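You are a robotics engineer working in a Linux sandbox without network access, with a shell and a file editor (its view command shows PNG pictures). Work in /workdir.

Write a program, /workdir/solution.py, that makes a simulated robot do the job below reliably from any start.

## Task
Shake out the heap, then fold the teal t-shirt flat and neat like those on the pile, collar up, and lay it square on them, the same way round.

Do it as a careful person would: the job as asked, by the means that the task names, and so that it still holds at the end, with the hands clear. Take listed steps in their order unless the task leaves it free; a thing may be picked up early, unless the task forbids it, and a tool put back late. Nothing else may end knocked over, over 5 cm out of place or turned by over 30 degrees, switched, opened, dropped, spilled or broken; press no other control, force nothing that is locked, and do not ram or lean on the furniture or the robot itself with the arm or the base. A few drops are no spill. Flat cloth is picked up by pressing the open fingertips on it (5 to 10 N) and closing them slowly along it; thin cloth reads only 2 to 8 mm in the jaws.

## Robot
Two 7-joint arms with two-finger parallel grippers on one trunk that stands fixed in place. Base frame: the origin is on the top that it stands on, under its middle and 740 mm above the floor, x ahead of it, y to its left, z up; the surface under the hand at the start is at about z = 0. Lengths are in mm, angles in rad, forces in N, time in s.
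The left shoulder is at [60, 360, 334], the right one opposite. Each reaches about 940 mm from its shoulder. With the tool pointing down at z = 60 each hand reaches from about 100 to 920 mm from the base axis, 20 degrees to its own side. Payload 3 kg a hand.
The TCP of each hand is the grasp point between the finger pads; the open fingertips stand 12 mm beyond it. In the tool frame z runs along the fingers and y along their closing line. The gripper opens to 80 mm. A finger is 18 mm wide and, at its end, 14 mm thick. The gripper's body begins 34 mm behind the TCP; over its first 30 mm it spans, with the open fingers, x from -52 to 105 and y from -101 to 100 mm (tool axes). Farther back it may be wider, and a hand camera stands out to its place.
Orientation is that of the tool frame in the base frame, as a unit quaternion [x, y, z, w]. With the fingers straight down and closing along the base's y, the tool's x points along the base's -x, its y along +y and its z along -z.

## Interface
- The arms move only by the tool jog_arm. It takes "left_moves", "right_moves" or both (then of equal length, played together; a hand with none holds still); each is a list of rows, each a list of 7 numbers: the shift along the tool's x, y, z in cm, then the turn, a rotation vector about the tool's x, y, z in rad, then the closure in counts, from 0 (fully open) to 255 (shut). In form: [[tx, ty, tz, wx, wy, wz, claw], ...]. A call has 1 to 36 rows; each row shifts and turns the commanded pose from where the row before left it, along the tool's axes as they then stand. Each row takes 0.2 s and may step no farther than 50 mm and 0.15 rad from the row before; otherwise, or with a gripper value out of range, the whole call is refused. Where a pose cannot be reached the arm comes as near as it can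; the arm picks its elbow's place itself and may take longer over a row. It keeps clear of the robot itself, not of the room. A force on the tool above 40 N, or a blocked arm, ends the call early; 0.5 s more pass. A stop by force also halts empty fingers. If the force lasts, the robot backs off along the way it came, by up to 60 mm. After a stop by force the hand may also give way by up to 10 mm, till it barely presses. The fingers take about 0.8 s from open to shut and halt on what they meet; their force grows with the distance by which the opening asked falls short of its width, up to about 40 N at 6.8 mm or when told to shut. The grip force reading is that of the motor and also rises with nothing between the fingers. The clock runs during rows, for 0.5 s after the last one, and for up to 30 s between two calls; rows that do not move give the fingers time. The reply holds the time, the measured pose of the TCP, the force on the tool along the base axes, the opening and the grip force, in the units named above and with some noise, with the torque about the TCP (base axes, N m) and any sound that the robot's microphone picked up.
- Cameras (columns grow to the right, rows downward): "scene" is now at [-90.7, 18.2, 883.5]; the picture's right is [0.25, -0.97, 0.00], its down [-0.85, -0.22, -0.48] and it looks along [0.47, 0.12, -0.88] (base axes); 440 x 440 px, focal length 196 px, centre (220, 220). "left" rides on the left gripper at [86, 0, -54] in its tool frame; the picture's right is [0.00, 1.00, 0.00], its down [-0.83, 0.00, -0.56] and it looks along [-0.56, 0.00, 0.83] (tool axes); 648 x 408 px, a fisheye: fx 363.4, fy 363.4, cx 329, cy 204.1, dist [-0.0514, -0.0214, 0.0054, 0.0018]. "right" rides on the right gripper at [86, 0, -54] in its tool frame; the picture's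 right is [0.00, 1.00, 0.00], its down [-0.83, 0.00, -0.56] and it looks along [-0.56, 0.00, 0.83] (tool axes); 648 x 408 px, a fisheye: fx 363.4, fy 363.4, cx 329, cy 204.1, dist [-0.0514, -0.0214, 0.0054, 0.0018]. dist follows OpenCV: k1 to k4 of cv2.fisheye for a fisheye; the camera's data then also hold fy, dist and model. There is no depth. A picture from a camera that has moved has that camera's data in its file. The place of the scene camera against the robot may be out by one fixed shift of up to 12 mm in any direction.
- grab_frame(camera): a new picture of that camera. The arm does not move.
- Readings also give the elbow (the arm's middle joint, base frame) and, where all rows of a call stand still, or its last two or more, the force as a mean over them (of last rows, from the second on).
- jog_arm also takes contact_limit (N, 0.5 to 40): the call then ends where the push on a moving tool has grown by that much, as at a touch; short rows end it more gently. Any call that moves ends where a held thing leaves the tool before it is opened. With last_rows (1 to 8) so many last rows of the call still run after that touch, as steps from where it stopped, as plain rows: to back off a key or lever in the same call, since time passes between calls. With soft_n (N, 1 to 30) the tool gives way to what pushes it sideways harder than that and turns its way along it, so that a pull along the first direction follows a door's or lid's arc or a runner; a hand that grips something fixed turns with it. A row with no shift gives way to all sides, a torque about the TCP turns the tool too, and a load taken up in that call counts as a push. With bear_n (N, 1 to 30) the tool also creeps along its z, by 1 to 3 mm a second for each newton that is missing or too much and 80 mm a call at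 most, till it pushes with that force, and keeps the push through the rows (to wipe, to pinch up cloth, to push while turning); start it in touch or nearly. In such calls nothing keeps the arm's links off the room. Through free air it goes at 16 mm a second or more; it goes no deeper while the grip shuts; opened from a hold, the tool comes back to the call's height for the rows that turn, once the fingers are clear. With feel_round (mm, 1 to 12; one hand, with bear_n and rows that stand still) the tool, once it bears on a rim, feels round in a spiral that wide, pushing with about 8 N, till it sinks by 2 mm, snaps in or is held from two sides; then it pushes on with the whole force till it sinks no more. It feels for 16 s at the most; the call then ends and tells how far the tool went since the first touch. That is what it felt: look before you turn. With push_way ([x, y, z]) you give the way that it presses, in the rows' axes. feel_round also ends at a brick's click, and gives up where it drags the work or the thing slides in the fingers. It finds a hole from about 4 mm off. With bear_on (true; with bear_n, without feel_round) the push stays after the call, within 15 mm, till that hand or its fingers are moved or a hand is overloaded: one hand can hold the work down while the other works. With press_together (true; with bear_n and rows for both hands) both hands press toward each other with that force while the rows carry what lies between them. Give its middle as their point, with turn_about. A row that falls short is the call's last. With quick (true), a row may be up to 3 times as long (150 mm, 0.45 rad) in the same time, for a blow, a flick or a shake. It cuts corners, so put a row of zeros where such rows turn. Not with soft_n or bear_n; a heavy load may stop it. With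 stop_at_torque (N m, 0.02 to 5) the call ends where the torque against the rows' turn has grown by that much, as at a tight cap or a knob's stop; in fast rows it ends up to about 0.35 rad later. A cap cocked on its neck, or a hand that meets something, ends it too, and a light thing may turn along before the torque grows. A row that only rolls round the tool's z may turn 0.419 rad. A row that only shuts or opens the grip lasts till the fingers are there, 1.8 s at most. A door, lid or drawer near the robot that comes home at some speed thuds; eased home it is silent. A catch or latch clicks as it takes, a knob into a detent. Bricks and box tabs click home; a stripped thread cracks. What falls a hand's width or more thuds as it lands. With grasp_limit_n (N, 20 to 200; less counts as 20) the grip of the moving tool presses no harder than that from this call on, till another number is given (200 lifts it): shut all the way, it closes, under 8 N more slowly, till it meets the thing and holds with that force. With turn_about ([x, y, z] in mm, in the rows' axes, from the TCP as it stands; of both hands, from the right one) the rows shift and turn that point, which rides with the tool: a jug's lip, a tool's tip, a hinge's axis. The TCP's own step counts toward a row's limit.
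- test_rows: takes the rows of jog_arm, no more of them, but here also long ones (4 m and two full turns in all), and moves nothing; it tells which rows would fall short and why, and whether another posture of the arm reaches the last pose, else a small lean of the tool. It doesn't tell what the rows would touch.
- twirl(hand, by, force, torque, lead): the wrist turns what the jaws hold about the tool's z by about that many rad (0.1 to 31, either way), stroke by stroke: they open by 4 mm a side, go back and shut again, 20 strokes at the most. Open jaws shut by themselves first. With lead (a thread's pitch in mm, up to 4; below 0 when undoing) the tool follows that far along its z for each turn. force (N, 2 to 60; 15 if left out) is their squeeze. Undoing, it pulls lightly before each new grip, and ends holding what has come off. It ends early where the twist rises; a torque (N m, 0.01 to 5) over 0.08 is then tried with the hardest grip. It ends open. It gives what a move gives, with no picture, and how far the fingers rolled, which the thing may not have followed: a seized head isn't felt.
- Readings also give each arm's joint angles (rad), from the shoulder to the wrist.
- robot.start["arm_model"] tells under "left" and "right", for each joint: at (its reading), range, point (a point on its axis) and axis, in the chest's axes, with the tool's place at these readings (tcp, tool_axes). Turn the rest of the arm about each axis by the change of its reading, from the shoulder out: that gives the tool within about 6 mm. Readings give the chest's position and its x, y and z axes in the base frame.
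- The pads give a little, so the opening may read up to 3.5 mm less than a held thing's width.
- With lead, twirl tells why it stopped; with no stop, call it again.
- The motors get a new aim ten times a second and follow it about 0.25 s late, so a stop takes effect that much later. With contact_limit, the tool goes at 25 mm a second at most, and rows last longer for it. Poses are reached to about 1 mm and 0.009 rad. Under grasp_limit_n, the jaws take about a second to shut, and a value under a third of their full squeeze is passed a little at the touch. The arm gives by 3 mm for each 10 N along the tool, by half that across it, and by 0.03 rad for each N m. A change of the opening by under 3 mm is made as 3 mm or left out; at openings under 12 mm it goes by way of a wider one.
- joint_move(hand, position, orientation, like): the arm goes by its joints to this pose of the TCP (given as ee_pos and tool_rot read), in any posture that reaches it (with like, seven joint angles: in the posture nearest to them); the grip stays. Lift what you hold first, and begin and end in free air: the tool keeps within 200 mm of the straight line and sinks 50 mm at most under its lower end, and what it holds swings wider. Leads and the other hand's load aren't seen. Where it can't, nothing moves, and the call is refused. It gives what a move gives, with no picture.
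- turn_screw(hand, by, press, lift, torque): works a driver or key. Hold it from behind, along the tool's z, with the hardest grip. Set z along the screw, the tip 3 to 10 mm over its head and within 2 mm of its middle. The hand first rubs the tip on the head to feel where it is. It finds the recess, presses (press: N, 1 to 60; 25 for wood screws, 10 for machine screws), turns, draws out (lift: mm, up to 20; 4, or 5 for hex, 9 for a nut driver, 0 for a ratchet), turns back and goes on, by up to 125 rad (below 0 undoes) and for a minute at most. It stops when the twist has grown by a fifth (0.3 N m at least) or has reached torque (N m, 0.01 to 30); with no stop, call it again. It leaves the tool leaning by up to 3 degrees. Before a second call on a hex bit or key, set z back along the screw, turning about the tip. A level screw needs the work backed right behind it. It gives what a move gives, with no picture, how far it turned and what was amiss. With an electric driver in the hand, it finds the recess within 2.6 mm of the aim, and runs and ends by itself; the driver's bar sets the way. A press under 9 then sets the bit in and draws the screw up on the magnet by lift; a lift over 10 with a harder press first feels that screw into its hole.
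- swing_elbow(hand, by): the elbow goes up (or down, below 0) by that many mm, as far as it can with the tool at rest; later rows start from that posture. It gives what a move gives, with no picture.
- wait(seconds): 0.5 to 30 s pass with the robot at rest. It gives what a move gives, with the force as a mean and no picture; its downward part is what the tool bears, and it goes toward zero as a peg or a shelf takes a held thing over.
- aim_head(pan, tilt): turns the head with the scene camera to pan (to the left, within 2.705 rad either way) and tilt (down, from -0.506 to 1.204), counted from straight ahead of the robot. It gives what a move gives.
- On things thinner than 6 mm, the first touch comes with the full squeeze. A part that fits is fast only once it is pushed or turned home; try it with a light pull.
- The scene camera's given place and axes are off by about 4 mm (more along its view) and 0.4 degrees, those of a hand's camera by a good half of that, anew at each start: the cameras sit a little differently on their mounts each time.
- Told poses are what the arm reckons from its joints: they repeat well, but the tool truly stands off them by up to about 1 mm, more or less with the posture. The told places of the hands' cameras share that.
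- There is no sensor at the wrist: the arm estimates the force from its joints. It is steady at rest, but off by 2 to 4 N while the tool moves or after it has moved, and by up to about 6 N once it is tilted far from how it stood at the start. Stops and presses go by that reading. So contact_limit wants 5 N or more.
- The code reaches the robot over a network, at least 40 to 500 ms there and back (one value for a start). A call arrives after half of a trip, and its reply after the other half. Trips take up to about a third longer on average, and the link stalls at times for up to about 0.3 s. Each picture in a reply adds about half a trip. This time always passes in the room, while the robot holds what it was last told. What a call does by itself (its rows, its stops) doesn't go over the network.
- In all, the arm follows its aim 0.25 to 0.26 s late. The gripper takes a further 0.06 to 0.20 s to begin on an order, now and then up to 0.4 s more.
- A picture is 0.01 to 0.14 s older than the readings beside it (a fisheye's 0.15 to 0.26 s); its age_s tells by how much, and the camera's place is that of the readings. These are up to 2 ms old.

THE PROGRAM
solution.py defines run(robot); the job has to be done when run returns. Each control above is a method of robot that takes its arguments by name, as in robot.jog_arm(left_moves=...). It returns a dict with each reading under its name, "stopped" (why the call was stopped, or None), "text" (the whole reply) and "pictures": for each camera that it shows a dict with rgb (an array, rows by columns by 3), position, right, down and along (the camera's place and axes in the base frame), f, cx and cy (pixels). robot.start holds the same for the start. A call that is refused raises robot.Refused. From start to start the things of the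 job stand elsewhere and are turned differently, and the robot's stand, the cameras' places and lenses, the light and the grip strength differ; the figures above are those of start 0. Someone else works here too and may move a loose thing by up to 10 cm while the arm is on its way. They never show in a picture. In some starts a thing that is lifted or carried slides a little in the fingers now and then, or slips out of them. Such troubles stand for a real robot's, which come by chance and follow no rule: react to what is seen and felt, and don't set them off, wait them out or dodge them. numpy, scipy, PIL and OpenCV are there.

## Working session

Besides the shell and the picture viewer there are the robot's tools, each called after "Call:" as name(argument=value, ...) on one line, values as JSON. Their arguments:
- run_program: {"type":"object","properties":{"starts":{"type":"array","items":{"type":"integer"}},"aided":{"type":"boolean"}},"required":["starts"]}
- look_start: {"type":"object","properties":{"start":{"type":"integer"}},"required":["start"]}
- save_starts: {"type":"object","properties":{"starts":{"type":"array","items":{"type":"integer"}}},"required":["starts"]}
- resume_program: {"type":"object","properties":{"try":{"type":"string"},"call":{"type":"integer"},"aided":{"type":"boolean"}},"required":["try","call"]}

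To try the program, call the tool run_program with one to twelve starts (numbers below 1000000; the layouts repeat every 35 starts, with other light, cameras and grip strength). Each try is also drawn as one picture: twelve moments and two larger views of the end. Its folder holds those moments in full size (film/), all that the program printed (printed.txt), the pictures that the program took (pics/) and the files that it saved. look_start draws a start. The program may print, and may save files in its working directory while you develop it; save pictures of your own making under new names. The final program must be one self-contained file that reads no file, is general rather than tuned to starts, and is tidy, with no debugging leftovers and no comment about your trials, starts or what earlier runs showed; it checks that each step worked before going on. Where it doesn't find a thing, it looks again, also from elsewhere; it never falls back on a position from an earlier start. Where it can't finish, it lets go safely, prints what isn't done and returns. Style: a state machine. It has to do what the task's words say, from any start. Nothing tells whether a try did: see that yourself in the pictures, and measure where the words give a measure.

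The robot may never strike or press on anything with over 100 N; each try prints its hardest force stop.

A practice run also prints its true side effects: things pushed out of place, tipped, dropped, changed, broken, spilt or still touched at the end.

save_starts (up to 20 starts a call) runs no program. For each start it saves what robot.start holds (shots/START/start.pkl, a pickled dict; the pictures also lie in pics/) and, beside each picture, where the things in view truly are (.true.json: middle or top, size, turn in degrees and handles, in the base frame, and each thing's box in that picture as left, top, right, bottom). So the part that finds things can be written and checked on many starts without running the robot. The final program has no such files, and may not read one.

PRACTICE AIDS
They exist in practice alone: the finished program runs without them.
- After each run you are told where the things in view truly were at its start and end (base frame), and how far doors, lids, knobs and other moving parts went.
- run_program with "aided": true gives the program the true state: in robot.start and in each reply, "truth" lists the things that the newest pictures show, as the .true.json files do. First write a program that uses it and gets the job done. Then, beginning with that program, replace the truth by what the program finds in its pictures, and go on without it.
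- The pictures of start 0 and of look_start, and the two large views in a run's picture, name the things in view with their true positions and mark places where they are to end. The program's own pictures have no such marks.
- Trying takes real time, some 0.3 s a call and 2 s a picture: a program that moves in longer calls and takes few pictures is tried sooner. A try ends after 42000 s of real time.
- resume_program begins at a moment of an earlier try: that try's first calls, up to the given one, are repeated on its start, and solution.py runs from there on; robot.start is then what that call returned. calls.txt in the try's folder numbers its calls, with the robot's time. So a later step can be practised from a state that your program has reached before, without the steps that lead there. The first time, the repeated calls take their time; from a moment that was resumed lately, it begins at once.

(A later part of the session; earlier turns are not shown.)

```bash
cd /workdir && cat src/c_model.py src/d_arms.py src/e_strokes.py
```

```text
# ---------------------------------------------------------------- what the arms can do
# A pose is (x, y, z, yaw, lean, roll). With all angles 0 the fingers point down and close along y;
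# lean tilts the tool about its closing line, camera upward, and roll tilts it across that line.

SHOULDER = {hand: np.array([60.0, 360.0 * SIDE[hand], 334.0]) for hand in HANDS}
UPPER_ARM, FOREARM, WRIST_OFFSET, WRIST_TO_TCP = 327, 393, 88, 207
WRIST_REACH = (200, 715)
NEAREST_PRESS = 250  # nearer to its shoulder than this, an arm is too stiff to press gently
TWIST_RANGE = (-2.07, 3.64)
COLUMNS = ((0, 0, 450, 38), (60, 360, 334, 72), (60, -360, 334, 72))  # post and shoulders: x, y, top, radius
LEANS = (0.0, 0.2, 0.4, -0.17, -0.35)
HAND_BALLS = np.array([[0, 0, -145, 48], [0, 0, -95, 48], [0, 68, -66, 42], [0, -68, -66, 42],
                       [78, 0, -62, 36], [0, 0, -12, 28]], float)
BALL_RADII = np.r_[75, 72, 62, 58, 58, 56, 50, HAND_BALLS[:, 3]]
BALL_SWING = np.r_[0, 0, 30, 75, 115, 75, 0, np.zeros(len(HAND_BALLS))]
HAND_UNDERSIDE = np.array([[0, 100, -34], [0, -100, -34], [-45, 0, -34], [100, 0, -34], [0, 30, 10], [0, -30, 10]], float)
CAMERA_MOUNT = np.array([86, 0, -54.0])
ENOUGH = 40
ALIKE = (30, 30, 30, 0.2, 0.1, 0.1)  # poses that differ by less count as the same


def tool_axes(poses):
    """The tool's x, y and z in the base frame, as rows."""
    yaw, lean, roll = (np.asarray(poses, float)[..., i, None] for i in (3, 4, 5))
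    ahead = np.concatenate([np.cos(yaw), np.sin(yaw), 0 * yaw], -1)
    across = np.concatenate([-np.sin(yaw), np.cos(yaw), 0 * yaw], -1)
    up = np.array([0, 0, 1.0])
    x, z = up * np.sin(lean) - ahead * np.cos(lean), -ahead * np.sin(lean) - up * np.cos(lean)
    return np.stack([x, across * np.cos(roll) + z * np.sin(roll), z * np.cos(roll) - across * np.sin(roll)], -2)


def twist_of(hand, poses):
    """How far the last joint has the tool turned, counted toward the other arm."""
    return -SIDE[hand] * (poses[..., 3] - bearing(poses[..., :2] - SHOULDER[hand][:2]))


def arm_shape(hand, poses, obstacle):
    """Balls (x, y, z, radius) that cover the arm in these poses, and its slack to its limits in mm."""
    axes = tool_axes(poses)
    tcp, fingers, shoulder = poses[..., :3], axes[..., 2, :], SHOULDER[hand]
    flange = tcp - WRIST_TO_TCP * fingers
    out = flange - shoulder
    wrist = flange - WRIST_OFFSET * unit(out - (out * fingers).sum(-1, keepdims=True) * fingers)
    span = norm(wrist - shoulder)
    way = unit(wrist - shoulder)
    left = unit(np.cross([0, 0, 1.0], out))
    along = np.clip((span ** 2 + UPPER_ARM ** 2 - FOREARM ** 2) / (2 * span), -UPPER_ARM, UPPER_ARM)[..., None]
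    elbow = shoulder + along * way + np.sqrt(UPPER_ARM ** 2 - along ** 2) * np.cross(way, left)
    bulge = -SIDE[hand] * left
    links = [shoulder + 0 * elbow, elbow, 0.67 * elbow + 0.33 * wrist, 0.33 * elbow + 0.67 * wrist + 40 * bulge,
             wrist, wrist + 72 * bulge, flange]
    centres = np.concatenate([np.stack(links, -2), tcp[..., None, :] + HAND_BALLS[:, :3] @ axes], -2)
    # The forearm swings wide where the wrist is nearly straight and the hand tilted, or the elbow tightly bent.
    bend = (np.cross(unit(wrist - elbow), fingers) * left).sum(-1)
    swing = np.arctan2(abs((fingers * left).sum(-1)) + 0.02, bend - 0.03)
    radii = BALL_RADII + np.clip(np.maximum(swing - 0.2, (218 - span) / 10), 0, 1)[..., None] * BALL_SWING
    twist = twist_of(hand, poses)
    limits = [span - WRIST_REACH[0], 2 * (WRIST_REACH[1] - span), 35 * (2.3 - swing),
              norm(tcp[..., :2] - shoulder[:2]) + np.maximum(tcp[..., 2] - 25, 0) - NEAREST_PRESS,
              200 * (twist - TWIST_RANGE[0]), 200 * (TWIST_RANGE[1] - twist),
              obstacle(tcp[..., None, :] + HAND_UNDERSIDE @ axes).min(-1)]
    for x, y, top, radius in COLUMNS:
        away = np.hypot(norm(centres[..., :2] - (x, y)), np.maximum(centres[..., 2] - top, 0)) - radii - radius
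        limits.append(away[..., len(links) - 1 if (x, y) == tuple(shoulder[:2]) else 1:].min(-1))
    return np.concatenate([centres, radii[..., None]], -1), np.min(limits, 0)


def clearance(balls, others):
    here, there = balls[..., :3], others[..., :3]
    squares = (here ** 2).sum(-1)[..., :, None] + (there ** 2).sum(-1)[..., None, :] - 2 * here @ there.swapaxes(-1, -2)
    return (np.sqrt(np.maximum(squares, 0)) - balls[..., :, None, 3] - others[..., None, :, 3]).min((-1, -2))


def stroke(*stops):
    """Way points of one grip, each given as (place, height, direction of the closing line)."""
    rows = [np.stack(np.broadcast_arrays(place[..., 0], place[..., 1], height, closing), -1) for place, height, closing in stops]
    return np.stack(np.broadcast_arrays(*rows), -2)


def ways_to_hold(hand, path, turns, obstacle, held):
    """Each way of turning and leaning the hand along a stroke, as (poses, balls, slack, cost)."""
    # High up and far out, the fingers point outward to reach farther.
    out = path[..., :3] + (0, 0, WRIST_TO_TCP) - SHOULDER[hand]
    tilt = np.clip((norm(out) - 680) / 200, 0, 0.6) * np.clip((path[..., 2] - 120) / 150, 0, 1)
    # Near its shoulder, a hand that leaned back would straighten the wrist.
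    far_out = np.clip((norm(out[..., :2]) - 380) / 100, 0, 1)
    for turn in turns:
        yaw = path[..., 3] + turn - np.pi / 2
        if held is None:
            twists = twist_of(hand, np.concatenate([path[..., :3], yaw[..., None]], -1))
            off_middle = -SIDE[hand] * ((twists.max(-1) + twists.min(-1)) / 2 - np.mean(TWIST_RANGE))
            half_turns = [-np.floor(off_middle / np.pi) - more for more in (0, 1)]
        else:
            half_turns = [np.round((held[3] - yaw[..., 0]) / np.pi)]
        for half_turn, lean in itertools.product(half_turns, LEANS):
            turned = yaw + np.pi * half_turn[..., None]
            tilts = np.maximum(lean, lean * far_out)[..., None] * (1, 0) - tilt[..., None] * heading(bearing(out) - turned)
            poses = np.concatenate([path[..., :3], turned[..., None], tilts], -1)
            balls, slack = arm_shape(hand, poses, obstacle)
            cost = 12 * abs(lean) + 25 * abs(turn) + abs(twist_of(hand, poses) - 0.5).mean(-1)
            yield poses, balls, np.minimum(slack.min(-1), ENOUGH), cost


def best_hold(paths, obstacle, turns=None, hands=None, held=None, shunned=()):
    """The best hands, turns and leans for strokes that are played together, for many candidates.

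    Gives a score for each candidate (about the least slack in mm) and each hand's poses, which
    are NaN for a hand that takes no part. turns lists for each stroke by what angles its closing
    line may be changed; held gives the present poses of hands that already hold the cloth;
    shunned lists pinches that have failed, each as the hands' poses.
    """
    best = np.full(len(paths[0]), -np.inf)
    chosen = {hand: np.full(paths[0].shape[:-1] + (6,), np.nan) for hand in HANDS}
    for order in [hands] if hands else itertools.permutations(HANDS, len(paths)):
        options = [list(ways_to_hold(hand, path, free, obstacle, held[hand] if held else None))
                   for hand, path, free in zip(order, paths, turns or [[0]] * 2)]
        for choice in itertools.product(*options):
            poses, balls, slacks, costs = zip(*choice)
            cost = sum(costs)
            for pinch, (hand, way) in itertools.product(shunned, zip(order, poses)):
                cost = cost + 12 * (abs(way[:, 1] - pinch.get(hand, np.inf)) < ALIKE).all(-1)
            score = np.min(slacks, 0) - cost
            hopeful = np.flatnonzero(score > best)
            if len(order) == 2 and len(hopeful):
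                apart = clearance(balls[0][hopeful], balls[1][hopeful]).min(-1)
                score[hopeful] = np.minimum(score[hopeful], apart - cost[hopeful])
            better = score > best
            best[better] = score[better]
            for hand in HANDS:
                chosen[hand][better] = poses[order.index(hand)][better] if hand in order else np.nan
    return best, chosen


def search(room_for, arms_for, angles):
    """Frames on the table with their scores, best first: a coarse sweep, then tries round the best."""
    frames = np.array(list(itertools.product(np.arange(60, 780, 20), np.arange(-480, 480, 20), angles)))
    frames = frames[np.argsort(-room_for(frames))[:700]]
    scores = room_for(frames) + arms_for(frames)
    random = np.random.default_rng(0)
    for spread in (16, 8):
        best = np.repeat(frames[np.argsort(-scores)[:25]], 10, 0)
        tries = best + random.normal(0, (spread, spread, spread / 200), best.shape)
        frames, scores = np.r_[frames, tries], np.r_[scores, room_for(tries) + arms_for(tries)]
    order = np.argsort(-scores)
    return frames[order], scores[order]


# ---------------------------------------------------------------- moving the arms

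PARKED = {hand: np.array([340, 540 * SIDE[hand], 380, 0.3 * SIDE[hand], 0, 0]) for hand in HANDS}
SHUT = 255
PRESS_DEPTH = 1.8  # aiming this far past the first touch presses with 5 to 8 N


def claw_for(opening):
    return round(SHUT * (1 - opening / 80))


def route(hand, start, goal, bulge):
    """Poses from start to goal in a sweep round the shoulder, bulging (outward, upward) half way."""
    ends = np.array([start, goal], float)
    offsets = ends[:, :2] - SHOULDER[hand][:2]
    ends[:, :2] = np.c_[norm(offsets), bearing(offsets)]
    share = np.linspace(0, 1, 13)[:, None]
    poses = ends[0] + share * (ends[1] - ends[0]) + 4 * share * (1 - share) * [bulge[0], 0, bulge[1], 0, 0, 0]
    poses[:, :2] = SHOULDER[hand][:2] + poses[:, :1] * heading(poses[:, 1])
    return poses


def padded(poses, before, after):
    return np.pad(poses, ((before, after), (0, 0)), "edge")


def raised(pose, by):
    return pose + np.multiply.outer(by, (0, 0, 1, 0, 0, 0))


def part(stops, start, end=None):
    return {hand: way[start:end] for hand, way in stops.items()}


class Arms:
    def __init__(self, robot, obstacle):
        self.robot, self.obstacle = robot, obstacle
        self.reading = robot.start
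        self.pose = {hand: self.measured(hand) for hand in HANDS}
        self.claw = {hand: 0 for hand in HANDS}
        self.last_pinch = {}

    def measured(self, hand):
        place = np.array(self.reading[hand + "_ee_pos"], float)
        x, y, _ = Rotation.from_quat(self.reading[hand + "_tool_rot"]).as_matrix().T
        about = bearing(place - SHOULDER[hand]) + SIDE[hand] * self.reading[hand + "_joint angles"][6]
        lean = np.arcsin(x[2])
        return np.r_[place, about + wrap(bearing(-x) - about), lean, np.arcsin(np.clip(-y[2] / np.cos(lean), -1, 1))]

    def holds(self, hand):
        return self.claw[hand] == SHUT and self.reading[hand + "_width"] > 0.7

    def check_hold(self, hands):
        for hand in hands:
            if not self.holds(hand):
                raise Trouble(f"the {hand} hand has no cloth")

    def play(self, paths, claws=None, **options):
        """Go through these poses, one a row, and check that the last is reached."""
        count = len(next(iter(paths.values())))
        moves = {}
        for hand, path in paths.items():
            poses = np.vstack([self.pose[hand], path])
            axes = tool_axes(poses)
            shifts = np.einsum("nij,nj->ni", axes[:-1], np.diff(poses[:, :3], axis=0)) / 10
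            turns = Rotation.from_matrix(axes[:-1] @ axes[1:].swapaxes(1, 2)).as_rotvec()
            closures = np.broadcast_to(self.claw[hand] if claws is None else claws, count)
            moves[hand] = [[*map(float, row), int(closure)] for row, closure in zip(np.c_[shifts, turns], closures)]
        for first in range(0, count, 36):
            last = min(first + 36, count) - 1
            self.reading = self.robot.jog_arm(**{hand + "_moves": moves[hand][first:last + 1] for hand in paths}, **options)
            astray = False
            for hand, path in paths.items():
                now = self.measured(hand)
                self.claw[hand] = moves[hand][last][6]
                self.pose[hand] = np.r_[now[:3], path[last][3:]]
                astray |= "bear_n" not in options and norm(now[:3] - path[last][:3]) > 15
                astray |= norm(wrap(now[3:] - path[last][3:])) > 0.07
            stop = self.reading["stopped"]
            if stop or astray:
                self.pose.update({hand: self.measured(hand) for hand in paths})
                if not stop:
                    raise FellShort("a hand fell short of its way")
                raise Jolt(stop) if "the tool" in stop else Trouble(stop)

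    def stand(self, hands, claws, **options):
        self.play({hand: np.tile(self.pose[hand], (len(claws), 1)) for hand in hands}, claws, **options)

    def move(self, stops, claw=None, step=46.0, rest=0):
        """Go through way points at a steady pace, both hands in time with each other."""
        ways = np.array([np.vstack([self.pose[hand], way]) for hand, way in stops.items()])
        legs = np.diff(ways, axis=1)
        rows = np.maximum(norm(legs[..., :3]) / step, abs(legs[..., 3:]).sum(-1) / 0.14).max(0)
        clock = np.r_[0, np.cumsum(rows + 1e-6)]
        ticks = np.linspace(0, clock[-1], int(np.ceil(clock[-1])) + 1)[1:]
        self.play({hand: padded(np.stack([np.interp(ticks, clock, column) for column in way.T], -1), 0, rest)
                   for hand, way in zip(stops, ways)}, claw)

    def travel(self, goals, claw=None):
        """Bring empty hands to these poses by a way that keeps the arms clear of each other."""
        routes = {}
        for hand in HANDS:
            start = self.pose[hand]
            if hand not in goals:
                routes[hand] = [start[None]]
                continue
            routes[hand] = [route(hand, start, goals[hand], bulge) for bulge in ((0, 0), (0, 70), (70, 40), (0, 220))]
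            routes[hand].append(np.r_[route(hand, start, PARKED[hand], (0, 70)), route(hand, PARKED[hand], goals[hand], (0, 70))])
        best, best_score = None, -np.inf
        for left, right in itertools.product(routes["left"], routes["right"]):
            for waits in ((0, 0), (len(right), 0), (0, len(left))):
                total = max(len(left) + waits[0], len(right) + waits[1])
                ways = {hand: padded(way, wait, total - wait - len(way)) for hand, way, wait in zip(HANDS, (left, right), waits)}
                (left_balls, left_slack), (right_balls, right_slack) = (arm_shape(h, ways[h], self.obstacle) for h in HANDS)
                slack = np.minimum(np.minimum(left_slack, right_slack), clearance(left_balls, right_balls))
                slack -= np.minimum(np.linspace(slack[0], slack[-1], total), ENOUGH) - ENOUGH
                length = np.max([norm(np.diff(way[:, :3], axis=0)) for way in ways.values()], 0).sum()
                score = min(slack.min(), ENOUGH - 1) - length / 60
                if score > best_score:
                    best, best_score = ways, score
        self.move({hand: best[hand] for hand in goals}, claw)

    def go_upright(self, hand, pose):
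        """Go to a pose by the joints, ending with the elbow above the line from shoulder to wrist."""
        inward = -SIDE[hand] * bearing(pose[:2] - SHOULDER[hand][:2])
        like = [inward, 0.0, 0.0, 2.6, -0.1, 0.3, -twist_of(hand, pose)]
        try:
            self.reading = self.robot.joint_move(hand=hand, position=pose[:3].tolist(), like=[float(q) for q in like],
                                                 orientation=Rotation.from_matrix(tool_axes(pose).T).as_quat().tolist())
        except self.robot.Refused:
            return
        self.pose[hand] = self.measured(hand)

    def straighten(self, hands):
        """The elbows wander sideways from move to move; set them upright again."""
        for hand in hands:
            if abs(self.reading[hand + "_joint angles"][2]) > 0.6:
                self.go_upright(hand, self.pose[hand])

    def approach(self, goals):
        """Bring empty hands to these poses; the last way to close quarters is made with upright elbows."""
        gap = goals["left"][:2] - goals["right"][:2] if len(goals) == 2 else np.array([np.inf, 0])
        if norm(gap) > 220:
            return self.travel(goals)
        self.travel({hand: goals[hand] + np.r_[40 * SIDE[hand] * unit(gap), 0, 0, 0, 0] for hand in HANDS})
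        for hand in HANDS:
            self.go_upright(hand, goals[hand])
        self.move({hand: [goals[hand]] for hand in HANDS})

    def jerk(self, hands, depth):
        """Shake what these hands hold, down and up again."""
        with contextlib.suppress(FellShort):
            self.play({hand: raised(self.pose[hand], -depth * np.array([1, 0, 1, 0, 1, 0, 0, 0])) for hand in hands}, quick=True)

    def pull_taut(self, force):
        """Draw the hands apart until the cloth between them pulls with this force."""
        line = unit(self.pose["left"][:3] - self.pose["right"][:3])
        for _ in range(5):
            if np.subtract(self.reading["right_force"], self.reading["left_force"]) @ line / 2 < force:
                with contextlib.suppress(FellShort):
                    self.move({hand: [self.pose[hand] + np.r_[10 * SIDE[hand] * line, 0, 0, 0]] for hand in HANDS})

    def touch_down(self, hands):
        """Lower these hands slowly until each has touched."""
        for _ in range(5):
            try:
                self.play({hand: raised(self.pose[hand], -0.3 * np.arange(1, 37)) for hand in hands}, contact_limit=6)
            except Jolt as touch:
                hands = [hand for hand in hands if f"{hand} hand" not in str(touch)]
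            if not hands:
                return
        raise Trouble("the fingers found nothing to press on")

    def pinch(self, stops, opening):
        """Come down on the cloth from the first way point toward the second, press and close along it."""
        claw = claw_for(opening)
        self.last_pinch = {hand: way[1] for hand, way in stops.items()}
        self.approach({hand: stops[hand][0] if hand in stops else PARKED[hand] for hand in HANDS if not self.holds(hand)})
        with contextlib.suppress(Jolt):
            self.move({hand: raised(pose, [4 + 6 * abs(pose[4])]) for hand, pose in self.last_pinch.items()}, claw, step=30.0)
        self.touch_down(list(stops))
        depths = PRESS_DEPTH * np.array([0.3, 0.7, 1, 1, 1, 1, 1, 1])
        try:
            self.play({hand: raised(self.pose[hand], -depths) for hand in stops}, np.pad(np.linspace(claw, SHUT, 4), (3, 1), "edge"))
        except Jolt:
            self.stand(stops, [SHUT] * 3)
        self.check_hold(stops)

    def let_go(self, stops, opening=28):
        """Open the fingers a little and leave by these way points, as far as the arms can."""
        self.stand(stops, [claw_for(opening)])
        with contextlib.suppress(FellShort):
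            self.move(stops, step=35.0)

    def release(self, hands):
        """From wherever they are: set down what these hands hold, open them and lift them clear."""
        laden = [hand for hand in hands if self.holds(hand) and self.pose[hand][2] > 200]
        if laden:
            with contextlib.suppress(Trouble):
                self.move({hand: raised(self.pose[hand], 150 - self.pose[hand][2])[None] for hand in laden})
        self.let_go({hand: raised(self.pose[hand], max(200 - self.pose[hand][2], 0))[None] for hand in hands}, 40)


# ---------------------------------------------------------------- strokes with the cloth
# Each takes an array of frames and gives, for each hand that it needs, the way points for every frame.

PRESS = 16       # height of the TCP when the fingertips just meet flat cloth
CLEAR = 110      # height at which a hand is clear of it
TAKEN_UP = 13    # by so much a crease comes out nearer than half way between pinch and landing
MOST_SLANT = 0.4  # the fingertips can take the board along its edge by this share of their push
CUFF_SPAN = 420
PACKET_SIZE = (228, 180)
OPEN_SIDE = (0.0, BODY_WIDTH / 2)
FOLDED_SIDE = (0.015, 83)  # slope and half width at the hem: narrower there, as the lower half lies hidden


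def flip_stroke(frames, start, end, closing, land, parts):
    """Pinch at start, carry the cloth over in an arch to end and leave it there."""
    start, end, closing = to_world(frames, *start), to_world(frames, *end), frames[:, 2] + closing
    half = (end - start) / 2
    arch = [(start + half * (1 - np.cos(t)), PRESS + (land - PRESS) * t / np.pi + 0.65 * norm(half) * np.sin(t), closing)
            for t in np.linspace(0, np.pi, parts + 1)]
    beyond = end + 18 * unit(half)
    return stroke((start, CLEAR, closing), *arch, (beyond, land + 25, closing), (beyond, CLEAR, closing))


def side_strokes(frames, sign, corner, sleeve, wider=0, parts=3):
    """Fold one side in; corner and sleeve are (along, out to that side)."""
    strokes = []
    for (along, out), land in ((corner, 26), (sleeve, 32)):
        half_way = np.polyval(FOLDED_SIDE, along) + wider + TAKEN_UP
        strokes.append(flip_stroke(frames, (along, sign * out), (along, sign * (2 * half_way - out)), np.pi / 2, land, parts))
    return strokes


def side_turns(sign):
    return [(0, sign * np.pi / 4), (0, -sign * np.pi / 4)]


def half_strokes(frames, grips, crease, parts=4):
    """Fold the hem up about a crease; grips are (along, across)."""
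    return [flip_stroke(frames, (along, across), (2 * (crease - 8) - along, 1.06 * across), 0, 42, parts) for along, across in grips]


def lay_strokes(frames, grips, closing, lift, start, end):
    """Take two grips from where they are, let the cloth hang between them and lay it out.

    start and end are (along, height, half span) in the frames; the first grip ends on their right.
    """
    middle, line = np.mean(grips, 0), bearing(grips[0] - grips[1])
    turn = wrap(frames[:, 2] - np.pi / 2 - line)
    over = to_world(frames, start[0], 0)
    stops = [(middle + share * (over - middle), height, line + share * turn,
              (1 - share) * norm(grips[0] - grips[1]) / 2 + share * start[2], share * turn)
             for share, height in ((0.15, 0.4 * lift), (0.45, 0.85 * lift), (0.75, lift), (1, lift))]
    for share in (0, 0.33, 0.67, 1):
        along, height, span = np.add(start, share * np.subtract(end, start))
        stops.append((to_world(frames, along, 0), height, line + turn, span, turn))
    strokes = []
    for grip, angle, side in zip(grips, closing, (1, -1)):
        way = [(place + side * np.asarray(span)[..., None] * heading(across), height, angle + turned)
               for place, height, across, span, turned in stops]
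        away = way[-1][0] + 20 * np.sign(end[0] - start[0]) * heading(frames[:, 2])
        strokes.append(stroke((grip, CLEAR, angle), (grip, PRESS, angle), *way, (away, 50, angle + turn), (away, CLEAR, angle + turn)))
    return strokes


def turn_over_strokes(frames, grips, closing):
    """Hang the shirt from the left and right corner of its hem and lay it on its other face."""
    span = min(norm(grips[0] - grips[1]) + 15, BODY_WIDTH - 18) / 2
    return lay_strokes(frames, grips, [closing] * 2, 480, (BODY_LENGTH + 20, 440, span), (14, 22, span))


def hem_turns():
    return [(0, -np.pi / 4, np.pi / 2), (0, np.pi / 4, np.pi / 2)]


def carry_strokes(packets, piles, width=PACKET_SIZE[1]):
    """Hang the folded shirt from the corners of its fold and lay it on the pile, collar first.

    A packet's frame starts in the middle of its fold and points to its collar.
    """
    packets, piles = np.broadcast_arrays(packets, piles)
    length = PILE_SIZE[0]
    near, far = -length / 2 - 50, length / 2 - 22
    lifted = np.c_[to_world(packets, 170, 0), packets[:, 2]]
    over = np.c_[to_world(piles, near, 0), packets[:, 2] + wrap(piles[:, 2] - packets[:, 2])]
    piles = np.c_[piles[:, :2], over[:, 2]]
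    laying = ((near, length), ((near + far) / 2, 0.55 * length), (far - 20, 42), (far, 26), (far + 20, 51), (far + 20, 116))
    stops = [(packets, 10, CLEAR), (packets, 10, PRESS + 7), (packets, 60, 150),
             *((lifted + share * (over - lifted), 0, PILE_TOP + length + 50) for share in (0, 0.33, 0.67, 1)),
             *((piles, along, PILE_TOP + height) for along, height in laying)]
    return [stroke(*((to_world(frames, along, sign * (width / 2 - 18)), height, frames[:, 2]) for frames, along, height in stops))
            for sign in (1, -1)]


def push_poses(pile, goal, facing):
    """Slide the pile's board toward a frame beside it, with both fingertips against its edge.

    The hand leans away from the pile; facing is 1 with its camera on the far side, else -1.
    """
    ahead, aside = to_frame(pile, goal[:2])
    way, slant = np.sign(aside), np.clip(ahead / abs(aside), -MOST_SLANT, MOST_SLANT)
    start = -BOARD_SIZE[1] / 2 - 10
    end = start + abs(aside)
    stops = [(start - 25, 170), (start - 25, 30), (start - 25, 16.5), (end, 16.5), (end - 25, 26), (end - 40, 170)]
    yaw, lean = pile[2] + facing * way * np.pi / 2, -0.4 if facing > 0 else 0.55
    return np.array([[*to_world(board_under(pile), slant * gone, way * gone), height, yaw, lean, 0] for gone, height in stops])


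def best_push(pile, goal, hands):
    """The score, the hand and the poses of the best way to slide the board."""
    options = []
    for hand, facing, turns in itertools.product(hands, (1, -1), (-1, 0, 1)):
        poses = push_poses(pile, goal, facing) + (0, 0, 0, 2 * np.pi * turns, 0, 0)
        slack = arm_shape(hand, poses, lambda points: ENOUGH + points[..., 2])[1].min()
        options.append((min(slack, 15) + 2 * facing, hand, poses))
    return max(options, key=lambda option: option[0])
```

```bash
cd /workdir && cat dev/debug.py dev/final.py dev/seq.py dev/sleeves.py dev/flaps.py dev/ends.py dev/tr.py; for s in 2 14 15 16 17 18 19 23 25 27 29 30; do echo "== $s"; grep -E "onpile|fault|packet|sleeve" runs/022_start$s/log.txt | cut -c1-110; done
```

```text
# ================= development only
import os, time, traceback, json, pickle
LOG = open("log.txt", "w", buffering=1)
np.set_printoptions(precision=2, suppress=True, linewidth=200)
def log(*a): print(*a, file=LOG)
START = int(os.environ.get("START") or os.getcwd().split("start")[-1].split("_")[0])
class Spy:
    def __init__(s, r): s.r = r; s.start = r.start; s.Refused = r.Refused; s.n = 0
    def __getattr__(s, name):
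        f = getattr(s.r, name)
        def g(**kw):
            t = time.time(); r = f(**kw); s.n += 1
            if name == "jog_arm":
                hs = [h for h in HANDS if h + "_moves" in kw]
                extra = {k: r[k] for k in r if k not in s.start and "joints allow" not in k and k != "truth" and "mean force" not in k}
                log("   %d jog" % s.n, len(kw[hs[0] + "_moves"]), "real %.0f" % (time.time() - t), "t", r["time"], r["stopped"] or "",
                    *[(h[0], np.round(r[h + "_ee_pos"]).astype(int).tolist(), r[h + "_width"], np.round(r[h + "_force"]).astype(int).tolist(), "q", np.round(r[h + "_joint angles"], 1).tolist()) for h in hs], {k: v for k, v in extra.items() if "stop" not in k} or "")
            else:
                log("   %d" % s.n, name, kw if name != "test_rows" else r["text"][:600], *[{k: v for k, v in t.items() if k in ("own_corners", "top_z", "corners", "neck")} for t in r.get("truth", []) if t["name"] == "teal t-shirt" and name == "grab_frame" and kw["camera"] != "scene"])
                for t in r.get("truth", []):
                    if t["name"].startswith("folded") and t["centre"][2] > 30 and name == "grab_frame": log("   truepile", t["centre"][:2], t["yaw"])
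                if name == "swing_elbow": log("   elbow", r[kw["hand"] + "_elbow"], r[kw["hand"] + "_joint angles"], r["stopped"])
            return r
        return g
_best_hold = best_hold
def best_hold(paths, *a, **k):
    r = _best_hold(paths, *a, **k)
    if len(paths[0]) <= 3: log("   hold", r[0], {h: p[np.argmax(r[0])][min(1, p.shape[1] - 1)] for h, p in r[1].items() if not np.isnan(p[np.argmax(r[0])]).any()})
    return r
_search = search
def search(*a):
    t = time.process_time(); r = _search(*a); log("   search", r[0][0], r[1][0].round(1), "cpu %.1f" % (time.process_time() - t)); return r
_choose = Job.choose
def choose(s, paths, *a, **k):
    r = _choose(s, paths, *a, **k)
    if len(paths[0]) > 3: log("   chose", s.places[0][r[0]], s.places[1][r[0]].round(1), {h: p[1] for h, p in r[1].items()})
    return r
Job.choose = choose
def setup(job): return job.survey
def stop(job, state, history): return False
exec(open("/workdir/dev/exp.py").read())
def run(robot):
    job = Job(Spy(robot)); history = []
    state = setup(job); t0 = time.time()
    for _ in range(MOST_STEPS):
        log("STATE", state.__name__, "call", job.robot.n, "t", job.arms.reading["time"], "real %.0f" % (time.time() - t0)); history.append(state.__name__)
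        try:
            pickle.dump({k: v for k, v in job.__dict__.items() if k not in ("robot", "arms", "cloth", "last_check", "table", "room")}, open("job_%03d.pkl" % job.robot.n, "wb"))
            state = state()
        except (Trouble, robot.Refused) as trouble:
            log("TROUBLE", trouble); state = job.recover; history.append("!" + str(trouble)[:40])
        except Exception:
            log(traceback.format_exc()); history.append("CRASH"); break
        log("   pile", job.pile, "frame", job.frame, job.packet and np.round(job.packet[1:]))
        if state is None or stop(job, state, history): break
    print(" ".join(h for h in history if h not in ("assess", "check_sides", "check_packet", "take_far_tip", "shake", "survey", "check_pile", "recover", "bring_pile")))
"""final.py RUN: true corners of the shirt in the (measured) pile frame at check_pile"""
import sys; sys.path.insert(0,'/workdir/dev')
from view import runs
import re,ast,numpy as np
np.set_printoptions(precision=0,suppress=True,linewidth=200)
for run in runs(sys.argv[1]):
    L=open(run+'/log.txt').read().split('\n'); st=''; last=None
    for i,l in enumerate(L):
        if l.startswith('STATE'): st=l.split()[1]
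        if st=='check_pile' and "'corners'" in l:
            d=ast.literal_eval(l[l.index("{'corners'"):]); p=next(x for x in L[i:] if x.startswith('   pile ['))
            P=np.array(p[9:p.index(']')].split(),float)
            R=np.array([[np.cos(P[2]),np.sin(P[2])],[-np.sin(P[2]),np.cos(P[2])]])
            f=lambda q:((np.array(q)[:,:2]-P[:2])@R.T).round().astype(int).tolist()
            print(run.split('start')[1],'corners',f(d['corners']),'top',d['top_z'],'hem,cuffs',f(d['own_corners']),L[i+1].strip())
"""seq.py RUN START... : top views of each hand picture of a try, with the state it was taken in"""
import sys; sys.path.insert(0,'/workdir/dev')
from view import *
def states(run):
    out={}; st=''
    for l in open(run+'/log.txt'):
        if l.startswith('STATE'): st=l.split()[1]
        m=re.match(r"\s+(\d+) grab_frame \{'camera': '(\w+)'",l)
        if m: out[int(m.group(1))]=(st,m.group(2))
    return out
def hand_pics(run):
    st=[(k,v) for k,v in sorted(states(run).items()) if v[1]!='scene']
    fs=[f for f in pics(run) if 'scene' not in f and not f.split('/')[-1].startswith('000')]
    return [(k,v[0],f) for (k,v),f in zip(st,fs)]
if __name__=='__main__':
    ims=[];lab=[]
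    for s in sys.argv[2:]:
        run=f'/workdir/runs/{int(sys.argv[1]):03d}_start{s}'
        hp=hand_pics(run)
        for i,(k,st,f) in enumerate(hp):
            if st=='survey' or (i+1<len(hp) and hp[i+1][0]==k+2 and hp[i+1][1]==st and st!='check') or k<9: continue
            c=load(f); p=c['position']; ims.append(top(c,p[0]-300,p[0]+300,p[1]-300,p[1]+300,res=2.4)); lab.append(f'{s} {k} {st}')
    grid(ims,6,labels=lab)
"""sleeves.py RUN START...: upper half of the shirt at each assess"""
import sys; sys.path.insert(0,'/workdir/dev')
from halves import *
ims=[];lab=[]
for s in sys.argv[2:]:
    run=f'/workdir/runs/{int(sys.argv[1]):03d}_start{s}'
    hp=hand_pics(run)
    for i,(k,st,f) in enumerate(hp):
        if st!='assess' or (i+1<len(hp) and hp[i+1][1]=='assess' and hp[i+1][0]-k<7): continue
        j=job(run,k)
        if j['frame'] is None or not j['counts']['turnovers']: continue
        ims.append(local(load(f),j['frame'],200,460,260,5,1.05)); lab.append(f'{s} {k}')
grid(ims,3,labels=lab)
"""flaps.py RUN...: true hem corners and cuffs before and after the carry"""
import sys; sys.path.insert(0,'/workdir/dev')
from view import runs
import re,ast,numpy as np
for n in sys.argv[1:]:
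 for run in runs(n):
    L=open(run+'/log.txt').read().split('\n'); st=''; pk=None; seen=None
    for i,l in enumerate(L):
        if l.startswith('STATE'): st=l.split()[1]; k=i
        if st in('check_pile','check_packet') and "'corners'" in l:
            d=ast.literal_eval(l[l.index("{'corners'"):]); p=next((x for x in L[i:] if x.startswith('   pile [')),None)
            if not p: continue
            P,F=(np.array(x.split(),float) for x in re.findall(r'\[([^]]*)\]',p)[:2])
            if st=='check_packet': P=F+(0,0,np.pi)
            R=np.array([[np.cos(P[2]),np.sin(P[2])],[-np.sin(P[2]),np.cos(P[2])]])
            f=lambda q:np.c_[((np.array(q)[:,:2]-P[:2])@R.T)*(1,-1 if st=='check_packet' else 1),np.array(q)[:,2]].round().astype(int).tolist()
            if st=='check_packet': pk=(f(d['own_corners'])[:2],d['top_z'])
            elif seen!=k: seen=k; print(run.split('start')[1],*pk,'->',f(d['own_corners']),d['top_z'],'neck',f([d['neck']]) if 'neck' in d else '')
"""ends.py RUN: the pile from above and from its side"""
import sys; sys.path.insert(0,'/workdir/dev')
from halves import *
ims=[];lab=[]
for run in runs(sys.argv[1]):
    hp=hand_pics(run); s=run.split('start')[1]
    pl=[x for x in hp if x[1]=='check_pile']; sides=sorted(glob.glob(run+'/side_*.png'))
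    if not pl: continue
    k,_,f=pl[-2] if sides else pl[-1]
    fs=sorted(glob.glob(run+'/job_*.pkl')); J=pickle.load(open([g for g in fs if int(g[-7:-4])<k][-1],'rb'))
    a=local(load(f),J['pile']+(0,0,np.pi),-150,150,150,70,1.2)
    if sides: a=np.hstack([a,np.array(Image.open(sides[-1]).convert('RGB'))[::-1,::-1][0:250,80:580]])
    ims.append(a); lab.append(f'{s} {k}')
grid(ims,2 if ims[0].shape[1]>400 else 5,labels=lab)
"""tr.py RUN START [N]: the calls before each trouble, briefly"""
import sys,re
L=open(f'/workdir/runs/{int(sys.argv[1]):03d}_start{sys.argv[2]}/log.txt').read().split('\n'); N=int(sys.argv[3]) if sys.argv[3:] else 2
def short(l):
    l=re.sub(r" real \d+","",l); l=re.sub(r"\(the readings.*?measured one","",l); l=re.sub(r"array|\s+(?=[\],\s])|'","",l); l=re.sub(r"\{'(left|right)_.*","",l)
    return l[:330]
last=0
for i,l in enumerate(L):
    if l.startswith('TROUBLE') or ('passed its limit' in l and not L[i+1].startswith('TROUBLE')):
        st=[x for x in L[:i] if x.startswith('STATE')][-1]; j=L.index(st)
        print('##',st[6:st.index(' real')],'|',l[:50] if l.startswith('TR') else 'jolt')
        for x in [x for x in L[j:i] if re.match(r'\s+(hold|search|chose)',x)][-2:]: print(short(x))
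        for x in [x for x in L[j:i+1] if re.match(r'\s+\d+ (jog|joint)',x)][-N:]: print(short(x))
== 2
   sleeve [314. 205.]
   sleeve [ 305. -212.]
   sleeve [319. 223.]
   sleeve [ 319. -202.]
   sleeve [324. 225.]
   sleeve [ 323. -235.]
   sleeve [322. 230.]
   sleeve [ 324. -229.]
   sleeve [326. 227.]
   sleeve [ 320. -235.]
   sleeve [326. 227.]
   sleeve [308. 217.]
   sleeve [ 321. -234.]
   sleeve [308. 217.]
   sleeve [ 325. -243.]
STATE check_packet call 191 t 586.7 real 7313
   packet [225. 186.]
   onpile [-116. -102.] [123.  95.] print [15.  2.]
   onpile [-109. -102.] [122.  93.] print [15.  4.]
   fault None
   onpile [-102. -103.] [124.  97.] print [13.  6.]
== 14
   sleeve [261. 156.]
   sleeve [ 279. -220.]
   sleeve [331. 220.]
   sleeve [ 302. -214.]
   sleeve [331. 220.]
   sleeve [ 305. -218.]
STATE check_packet call 76 t 253.6 real 3919
   packet [211. 184.]
STATE check_packet call 85 t 278.1 real 3945
   packet [211. 185.]
   onpile [-108.  -94.] [115. 108.] print [-1. -2.]
   onpile [-108.  -94.] [117. 106.] print [-1.  5.]
   fault None
   onpile [-112.  -99.] [109. 101.] print [-10.   1.]
== 15
   sleeve [246. 173.]
   sleeve [ 305. -202.]
   sleeve [325. 222.]
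   sleeve [ 308. -224.]
   sleeve [325. 222.]
   sleeve [ 309. -230.]
STATE check_packet call 82 t 265.3 real 4132
   packet [214. 178.]
STATE check_packet call 93 t 296.0 real 4176
   packet [214. 178.]
   onpile [-110.  -99.] [116. 112.] print [ 2. -4.]
   fault the shirt sticks out over the pile's edge
== 16
   sleeve [253. 186.]
   sleeve [ 300. -216.]
   sleeve [331. 185.]
   sleeve [ 326. -215.]
STATE draw_sleeve call 50 t 174.2 real 2612
   sleeve [331. 185.]
   sleeve [ 326. -215.]
   sleeve [331. 177.]
   sleeve [ 309. -232.]
   sleeve [311. 206.]
   sleeve [ 329. -175.]
   sleeve [326. 201.]
   sleeve [ 335. -194.]
STATE draw_sleeve call 86 t 320.2 real 4354
   sleeve [326. 201.]
   sleeve [ 335. -194.]
   sleeve [321. 216.]
   sleeve [ 329. -198.]
STATE draw_sleeve call 95 t 343.3 real 4667
   sleeve [321. 216.]
   sleeve [ 329. -198.]
   sleeve [318. 227.]
   sleeve [ 325. -195.]
STATE draw_sleeve call 104 t 364.5 real 4894
   sleeve [318. 227.]
   sleeve [ 325. -195.]
   sleeve [317. 229.]
   sleeve [ 326. -196.]
   sleeve [323. 193.]
   sleeve [ 305. -169.]
== 17
   sleeve [249. 178.]
   sleeve [ 284. -236.]
   sleeve [325. 223.]
   sleeve [ 325. -230.]
   sleeve [325. 223.]
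   sleeve [ 322. -231.]
STATE check_packet call 85 t 256.2 real 3879
   packet [219. 178.]
STATE check_packet call 95 t 282.5 real 3905
   packet [218. 178.]
   onpile [-110. -108.] [121.  93.] print [  7. -13.]
   onpile [-109. -106.] [121.  94.] print [ 6. -4.]
   fault None
   onpile [-113. -115.] [120.  86.] print [  2. -11.]
== 18
   sleeve [278. 216.]
   sleeve [ 291. -207.]
   sleeve [305. 221.]
   sleeve [ 298. -231.]
   sleeve [305. 221.]
   sleeve [ 304. -231.]
STATE check_packet call 114 t 372.7 real 6205
   packet [215. 177.]
STATE check_packet call 123 t 395.9 real 6228
   packet [215. 177.]
   onpile [-116.  -94.] [117.  93.] print [-4. -9.]
   onpile [-117.  -98.] [116.  88.] print [-5. -3.]
   fault None
   onpile [-116.  -96.] [116.  92.] print [-11.  -2.]
== 19
   sleeve [250. 187.]
   sleeve [ 297. -214.]
   sleeve [321. 219.]
   sleeve [ 316. -231.]
   sleeve [313. 225.]
   sleeve [ 344. -189.]
   sleeve [315. 191.]
   sleeve [ 320. -233.]
STATE draw_sleeve call 72 t 246.3 real 3396
   sleeve [315. 191.]
   sleeve [ 320. -233.]
   sleeve [312. 198.]
   sleeve [ 310. -234.]
STATE draw_sleeve call 81 t 267.8 real 3619
   sleeve [312. 198.]
   sleeve [ 310. -234.]
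   sleeve [309. 202.]
   sleeve [ 309. -231.]
   sleeve [309. 202.]
   sleeve [ 322. -219.]
STATE check_packet call 123 t 390.7 real 5531
   packet [216. 184.]
STATE check_packet call 132 t 412.2 real 5552
   packet [216. 184.]
   onpile [-110. -102.] [115.  97.] print [-1. -1.]
   onpile [-109. -101.] [115.  94.] print [-3.  4.]
   fault None
   onpile [-108. -102.] [115.  96.] print [-4.  3.]
== 23
   sleeve [308. 213.]
   sleeve [ 307. -207.]
   sleeve [302. 212.]
   sleeve [ 302. -234.]
   sleeve [319. 237.]
   sleeve [ 322. -219.]
   sleeve [298. 218.]
   sleeve [ 289. -194.]
   sleeve [316. 236.]
   sleeve [ 321. -237.]
   sleeve [316. 236.]
   sleeve [ 328. -233.]
STATE check_packet call 171 t 544.3 real 7162
   packet [217. 182.]
STATE check_packet call 181 t 573.0 real 7191
   packet [216. 181.]
   onpile [-110.  -91.] [114. 116.] print [-0. 12.]
   fault the shirt sticks out over the pile's edge
== 25
   sleeve [248. 182.]
   sleeve [ 300. -218.]
   sleeve [324. 186.]
   sleeve [ 319. -231.]
STATE draw_sleeve call 46 t 147.3 real 2227
   sleeve [324. 186.]
   sleeve [ 319. -231.]
   sleeve [323. 232.]
   sleeve [ 308. -234.]
   sleeve [323. 232.]
   sleeve [ 317. -238.]
STATE check_packet call 89 t 276.4 real 3975
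   packet [213. 186.]
STATE check_packet call 98 t 300.0 real 4003
   packet [211. 184.]
   onpile [-116. -106.] [117. 101.] print [ -3. -11.]
   onpile [-117. -104.] [115. 106.] print [-5. -1.]
   fault None
   onpile [-125. -111.] [112.  95.] print [-11.  -5.]
== 27
   sleeve [253. 181.]
   sleeve [ 297. -223.]
   sleeve [345. 181.]
   sleeve [ 323. -231.]
STATE draw_sleeve call 55 t 196.7 real 3266
   sleeve [345. 181.]
   sleeve [ 323. -231.]
   sleeve [338. 186.]
   sleeve [ 318. -237.]
STATE draw_sleeve call 66 t 219.0 real 3533
   sleeve [338. 186.]
   sleeve [ 318. -237.]
   sleeve [339. 183.]
   sleeve [ 316. -238.]
STATE draw_sleeve call 77 t 240.4 real 3758
   sleeve [339. 183.]
   sleeve [ 316. -238.]
   sleeve [355. 177.]
   sleeve [ 313. -238.]
   sleeve [324. 234.]
   sleeve [ 334. -181.]
   sleeve [325. 179.]
   sleeve [ 322. -236.]
STATE draw_sleeve call 113 t 373.3 real 5401
   sleeve [325. 179.]
   sleeve [ 322. -236.]
   sleeve [326. 190.]
   sleeve [ 314. -236.]
STATE draw_sleeve call 122 t 397.2 real 5631
   sleeve [326. 190.]
   sleeve [ 314. -236.]
   sleeve [327. 192.]
   sleeve [ 314. -238.]
   sleeve [312. 209.]
   sleeve [ 332. -187.]
== 29
   sleeve [257. 160.]
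   sleeve [ 297. -227.]
   sleeve [288. 218.]
   sleeve [ 330. -221.]
   sleeve [313. 223.]
   sleeve [ 346. -171.]
   sleeve [320. 172.]
   sleeve [ 329. -177.]
STATE draw_sleeve call 74 t 251.9 real 3538
   sleeve [320. 172.]
   sleeve [ 329. -177.]
   sleeve [272. 161.]
   sleeve [ 320. -176.]
   sleeve [301. 183.]
   sleeve [ 349. -185.]
   sleeve [322. 166.]
   sleeve [ 329. -185.]
== 30
   sleeve [250. 183.]
   sleeve [ 309. -236.]
   sleeve [297. 225.]
   sleeve [ 325. -215.]
   sleeve [297. 225.]
   sleeve [ 324. -216.]
STATE check_packet call 80 t 244.6 real 3819
   packet [222. 182.]
STATE check_packet call 89 t 270.7 real 3851
   packet [223. 182.]
   onpile [-129. -108.] [114.  93.] print [-16.  -6.]
   onpile [-128. -109.] [115.  98.] print [-15.   2.]
   fault the shirt sticks out over the pile's edge
```

```bash
cd /workdir && for s in 2 14 15 16 17 18 19 23 25 27 29 30; do cp runs/022_start$s/overview.pkl ov/$s.pkl; done; python3 dev/final.py 22; python3 dev/flaps.py 22; python3 dev/ends.py 22; cp /tmp/a.png /tmp/ends.png; python3 dev/sleeves.py 22 16 27 29 19; cp /tmp/a.png /tmp/sl.png; cat dev/view.py dev/halves.py
```

```text
2 corners [[111, 86], [-83, 87], [-72, -98], [111, -85]] top 85.0 hem,cuffs [[-84, -57], [-77, 33], [-16, -28], [-19, 28]] truepile [645.0, 213.0] 34.0
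2 corners [[111, 86], [-83, 87], [-72, -98], [111, -85]] top 85.0 hem,cuffs [[-84, -57], [-77, 33], [-16, -28], [-19, 28]] truepile [645.0, 213.0] 34.0
14 corners [[107, -87], [101, 88], [-82, 101], [-88, -87]] top 88.0 hem,cuffs [[-66, -33], [-70, 69], [-19, -11], [-8, 25]] truepile [531.0, 304.0] 92.0
14 corners [[107, -87], [101, 88], [-82, 101], [-88, -87]] top 88.0 hem,cuffs [[-66, -33], [-70, 69], [-19, -11], [-8, 25]] truepile [531.0, 304.0] 92.0
15 corners [[106, -85], [104, 87], [-85, 103], [-85, -92]] top 84.0 hem,cuffs [[-89, -48], [-73, 113], [-45, -17], [-18, 36]] truepile [480.0, 230.0] 103.0
17 corners [[112, -76], [109, 83], [-85, 82], [-74, -102]] top 85.0 hem,cuffs [[-76, -83], [-67, 40], [-26, -7], [-14, 25]] truepile [567.0, 247.0] 96.0
17 corners [[112, -76], [109, 83], [-85, 82], [-74, -102]] top 85.0 hem,cuffs [[-76, -83], [-67, 40], [-26, -7], [-14, 25]] truepile [567.0, 247.0] 96.0
17 corners [[113, -77], [108, 83], [-87, 82], [-75, -101]] top 82.0 hem,cuffs [[-77, -82], [-69, 41], [-27, -9], [-14, 25]] truepile [567.0, 247.0] 96.0
18 corners [[112, -80], [103, 79], [-96, 88], [-96, -80]] top 94.0 hem,cuffs [[-49, -39], [-55, 50], [-15, -22], [-19, 37]] truepile [455.0, 188.0] 97.0
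18 corners [[112, -80], [103, 79], [-96, 88], [-96, -80]] top 94.0 hem,cuffs [[-49, -39], [-55, 50], [-15, -22], [-19, 37]] truepile [455.0, 188.0] 97.0
19 corners [[108, -88], [107, 88], [-93, 79], [-87, -96]] top 89.0 hem,cuffs [[-76, -55], [-73, 51], [-14, 31], [-20, 11]] truepile [484.0, 353.0] 93.0
19 corners [[108, -88], [107, 88], [-93, 79], [-87, -96]] top 89.0 hem,cuffs [[-76, -55], [-73, 51], [-14, 31], [-20, 11]] truepile [484.0, 353.0] 93.0
23 corners [[103, -80], [111, 89], [-86, 118], [-93, -81]] top 83.0 hem,cuffs [[-80, -50], [-87, 97], [-31, -12], [-27, 31]] truepile [533.0, 228.0] 103.0
25 corners [[102, -85], [106, 85], [-97, 97], [-96, -77]] top 86.0 hem,cuffs [[-74, -49], [-71, 63], [-35, -23], [-7, 58]] truepile [538.0, 263.0] 99.0
25 corners [[102, -85], [106, 85], [-97, 97], [-96, -77]] top 86.0 hem,cuffs [[-74, -49], [-71, 63], [-35, -23], [-7, 58]] truepile [538.0, 263.0] 99.0
25 corners [[110, -77], [106, 85], [-98, 98], [-97, -76]] top 86.0 hem,cuffs [[-75, -50], [-72, 63], [-36, -26], [-7, 58]] truepile [538.0, 263.0] 99.0
30 corners [[96, 89], [-132, 60], [-96, -100], [100, -86]] top 83.0 hem,cuffs [[-66, -54], [-73, 76], [6, 0], [-53, 28]] truepile [395.0, 268.0] 72.0
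30 corners [[96, 89], [-132, 60], [-96, -100], [100, -86]] top 83.0 hem,cuffs [[-66, -54], [-73, 76], [6, 0], [-53, 28]] truepile [395.0, 268.0] 72.0
2 [[-105, -13, 2], [-85, 51, 11]] 39.0 -> [[-84, -57, 54], [-77, 33, 62], [-16, -28, 64], [-19, 28, 60]] 85.0 neck [[-88, -1, 55]]
14 [[-102, -26, 4], [-106, 17, 7]] 43.0 -> [[-66, -33, 54], [-70, 69, 57], [-19, -11, 66], [-8, 25, 61]] 88.0 neck [[-96, 14, 52]]
15 [[-104, -17, 5], [-104, 30, 6]] 54.0 -> [[-89, -48, 58], [-73, 113, 43], [-45, -17, 63], [-18, 36, 63]] 84.0 neck [[-98, 4, 52]]
17 [[-110, -28, 2], [-97, 37, 6]] 45.0 -> [[-76, -83, 54], [-67, 40, 54], [-26, -7, 63], [-14, 25, 61]] 85.0 neck [[-89, -14, 52]]
18 [[-71, -37, 20], [-77, 17, 29]] 53.0 -> [[-49, -39, 54], [-55, 50, 56], [-15, -22, 87], [-19, 37, 67]] 94.0 neck [[-105, -8, 52]]
19 [[-103, -19, 5], [-101, 40, 15]] 42.0 -> [[-76, -55, 55], [-73, 51, 54], [-14, 31, 79], [-20, 11, 64]] 89.0 neck [[-97, 3, 52]]
23 [[-109, -36, 5], [-105, 36, 5]] 40.0 -> [[-80, -50, 66], [-87, 97, 55], [-31, -12, 65], [-27, 31, 62]] 83.0 neck [[-100, 18, 52]]
25 [[-97, -27, 8], [-101, 25, 7]] 40.0 -> [[-74, -49, 54], [-71, 63, 59], [-35, -23, 67], [-7, 58, 60]] 86.0 neck [[-104, 4, 52]]
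30 [[-83, -53, 13], [-93, 24, 4]] 39.0 -> [[-66, -54, 63], [-73, 76, 58], [6, 0, 59], [-53, 28, 55]] 83.0 neck [[-117, 9, 51]]
import sys, json, glob, re, numpy as np, cv2
sys.path.insert(0,'/workdir/dev')
from geo import *
from PIL import Image, ImageDraw
def load(f):
    c=json.load(open(f[:-4]+'.json')); c['rgb']=np.array(Image.open(f).convert('RGB')); return c
def pics(run,cam=''):
    return sorted(f for f in glob.glob(f'{run}/pics/*{cam}.png') if re.match(r'\d+_',f.split('/')[-1]))
def runs(n): return sorted(glob.glob(f'/workdir/runs/{int(n):03d}_*'),key=lambda s:int(re.search(r'start(\d+)',s).group(1)))
def grid(ims,cols,out='/tmp/a.png',labels=None,scale=1):
    ims=[Image.fromarray(i) if isinstance(i,np.ndarray) else i for i in ims]
    if scale!=1: ims=[i.resize((int(i.width*scale),int(i.height*scale)),Image.BICUBIC) for i in ims]
    w=max(i.width for i in ims); h=max(i.height for i in ims)
    W=Image.new('RGB',(w*cols,h*((len(ims)+cols-1)//cols)))
    for k,i in enumerate(ims):
        i=i.copy()
        if labels: ImageDraw.Draw(i).text((3,3),str(labels[k]),fill='red',font_size=16)
        W.paste(i,(w*(k%cols),h*(k//cols)))
    W.save(out)
"""halves.py RUN: top views in the shirt's frame: after both side folds, after half fold, on the pile"""
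import sys; sys.path.insert(0,'/workdir/dev')
from view import *
from seq import hand_pics
import pickle
src=open('/workdir/solution.py').read().split('# ================= development only')[0]
G={}; exec(src,G)
def local(c,frame,a0,a1,w,h,res=1.0):
    A,B=np.meshgrid(np.arange(a1,a0,-res),np.arange(w,-w,-res),indexing='ij')
    P=G['to_world'](frame,A,B); px=G['project'](c,np.insert(P,2,h,-1)).astype(np.float32)
    return cv2.remap(c['rgb'],px,None,cv2.INTER_CUBIC)
def job(run,k):
    fs=sorted(glob.glob(run+'/job_*.pkl')); f=[f for f in fs if int(f[-7:-4])>=k][0]
    return pickle.load(open(f,'rb'))
if __name__=='__main__':
  ims=[];lab=[]
  for run in runs(sys.argv[1]):
    s=run.split('start')[1]
    if sys.argv[2:] and s not in sys.argv[2:]: continue
    hp=hand_pics(run)
    sd=[x for x in hp if x[1]=='check_sides']; pk=[x for x in hp if x[1]=='check_packet']; pl=[x for x in hp if x[1]=='check_pile']
    if not pl: continue
    k,_,f=sd[-1]; fr=job(run,k)['frame']
    ims.append(local(load(f),fr,-20,460,150,12,1.4)); lab.append(f'{s} {k}')
    k,_,f=pk[1]; ims.append(local(load(f),fr,160,460,150,20,1.4)); lab.append(f'{s} {k}')
    k,_,f=pl[-1]; ims.append(local(load(f),job(run,k-3)['pile']+(0,0,np.pi),-150,150,150,70,1.4)); lab.append(f'{s} {k}')
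  grid(ims,6,labels=lab)Traceback (most recent call last):
  File "/workdir/dev/sleeves.py", line 10, in <module>
    j=job(run,k)
  File "/workdir/dev/halves.py", line 13, in job
    fs=sorted(glob.glob(run+'/job_*.pkl')); f=[f for f in fs if int(f[-7:-4])>=k][0]
                                              ~~~~~~~~~~~~~~~~~~~~~~~~~~~~~~~~~~~^^^
IndexError: list index out of range
```

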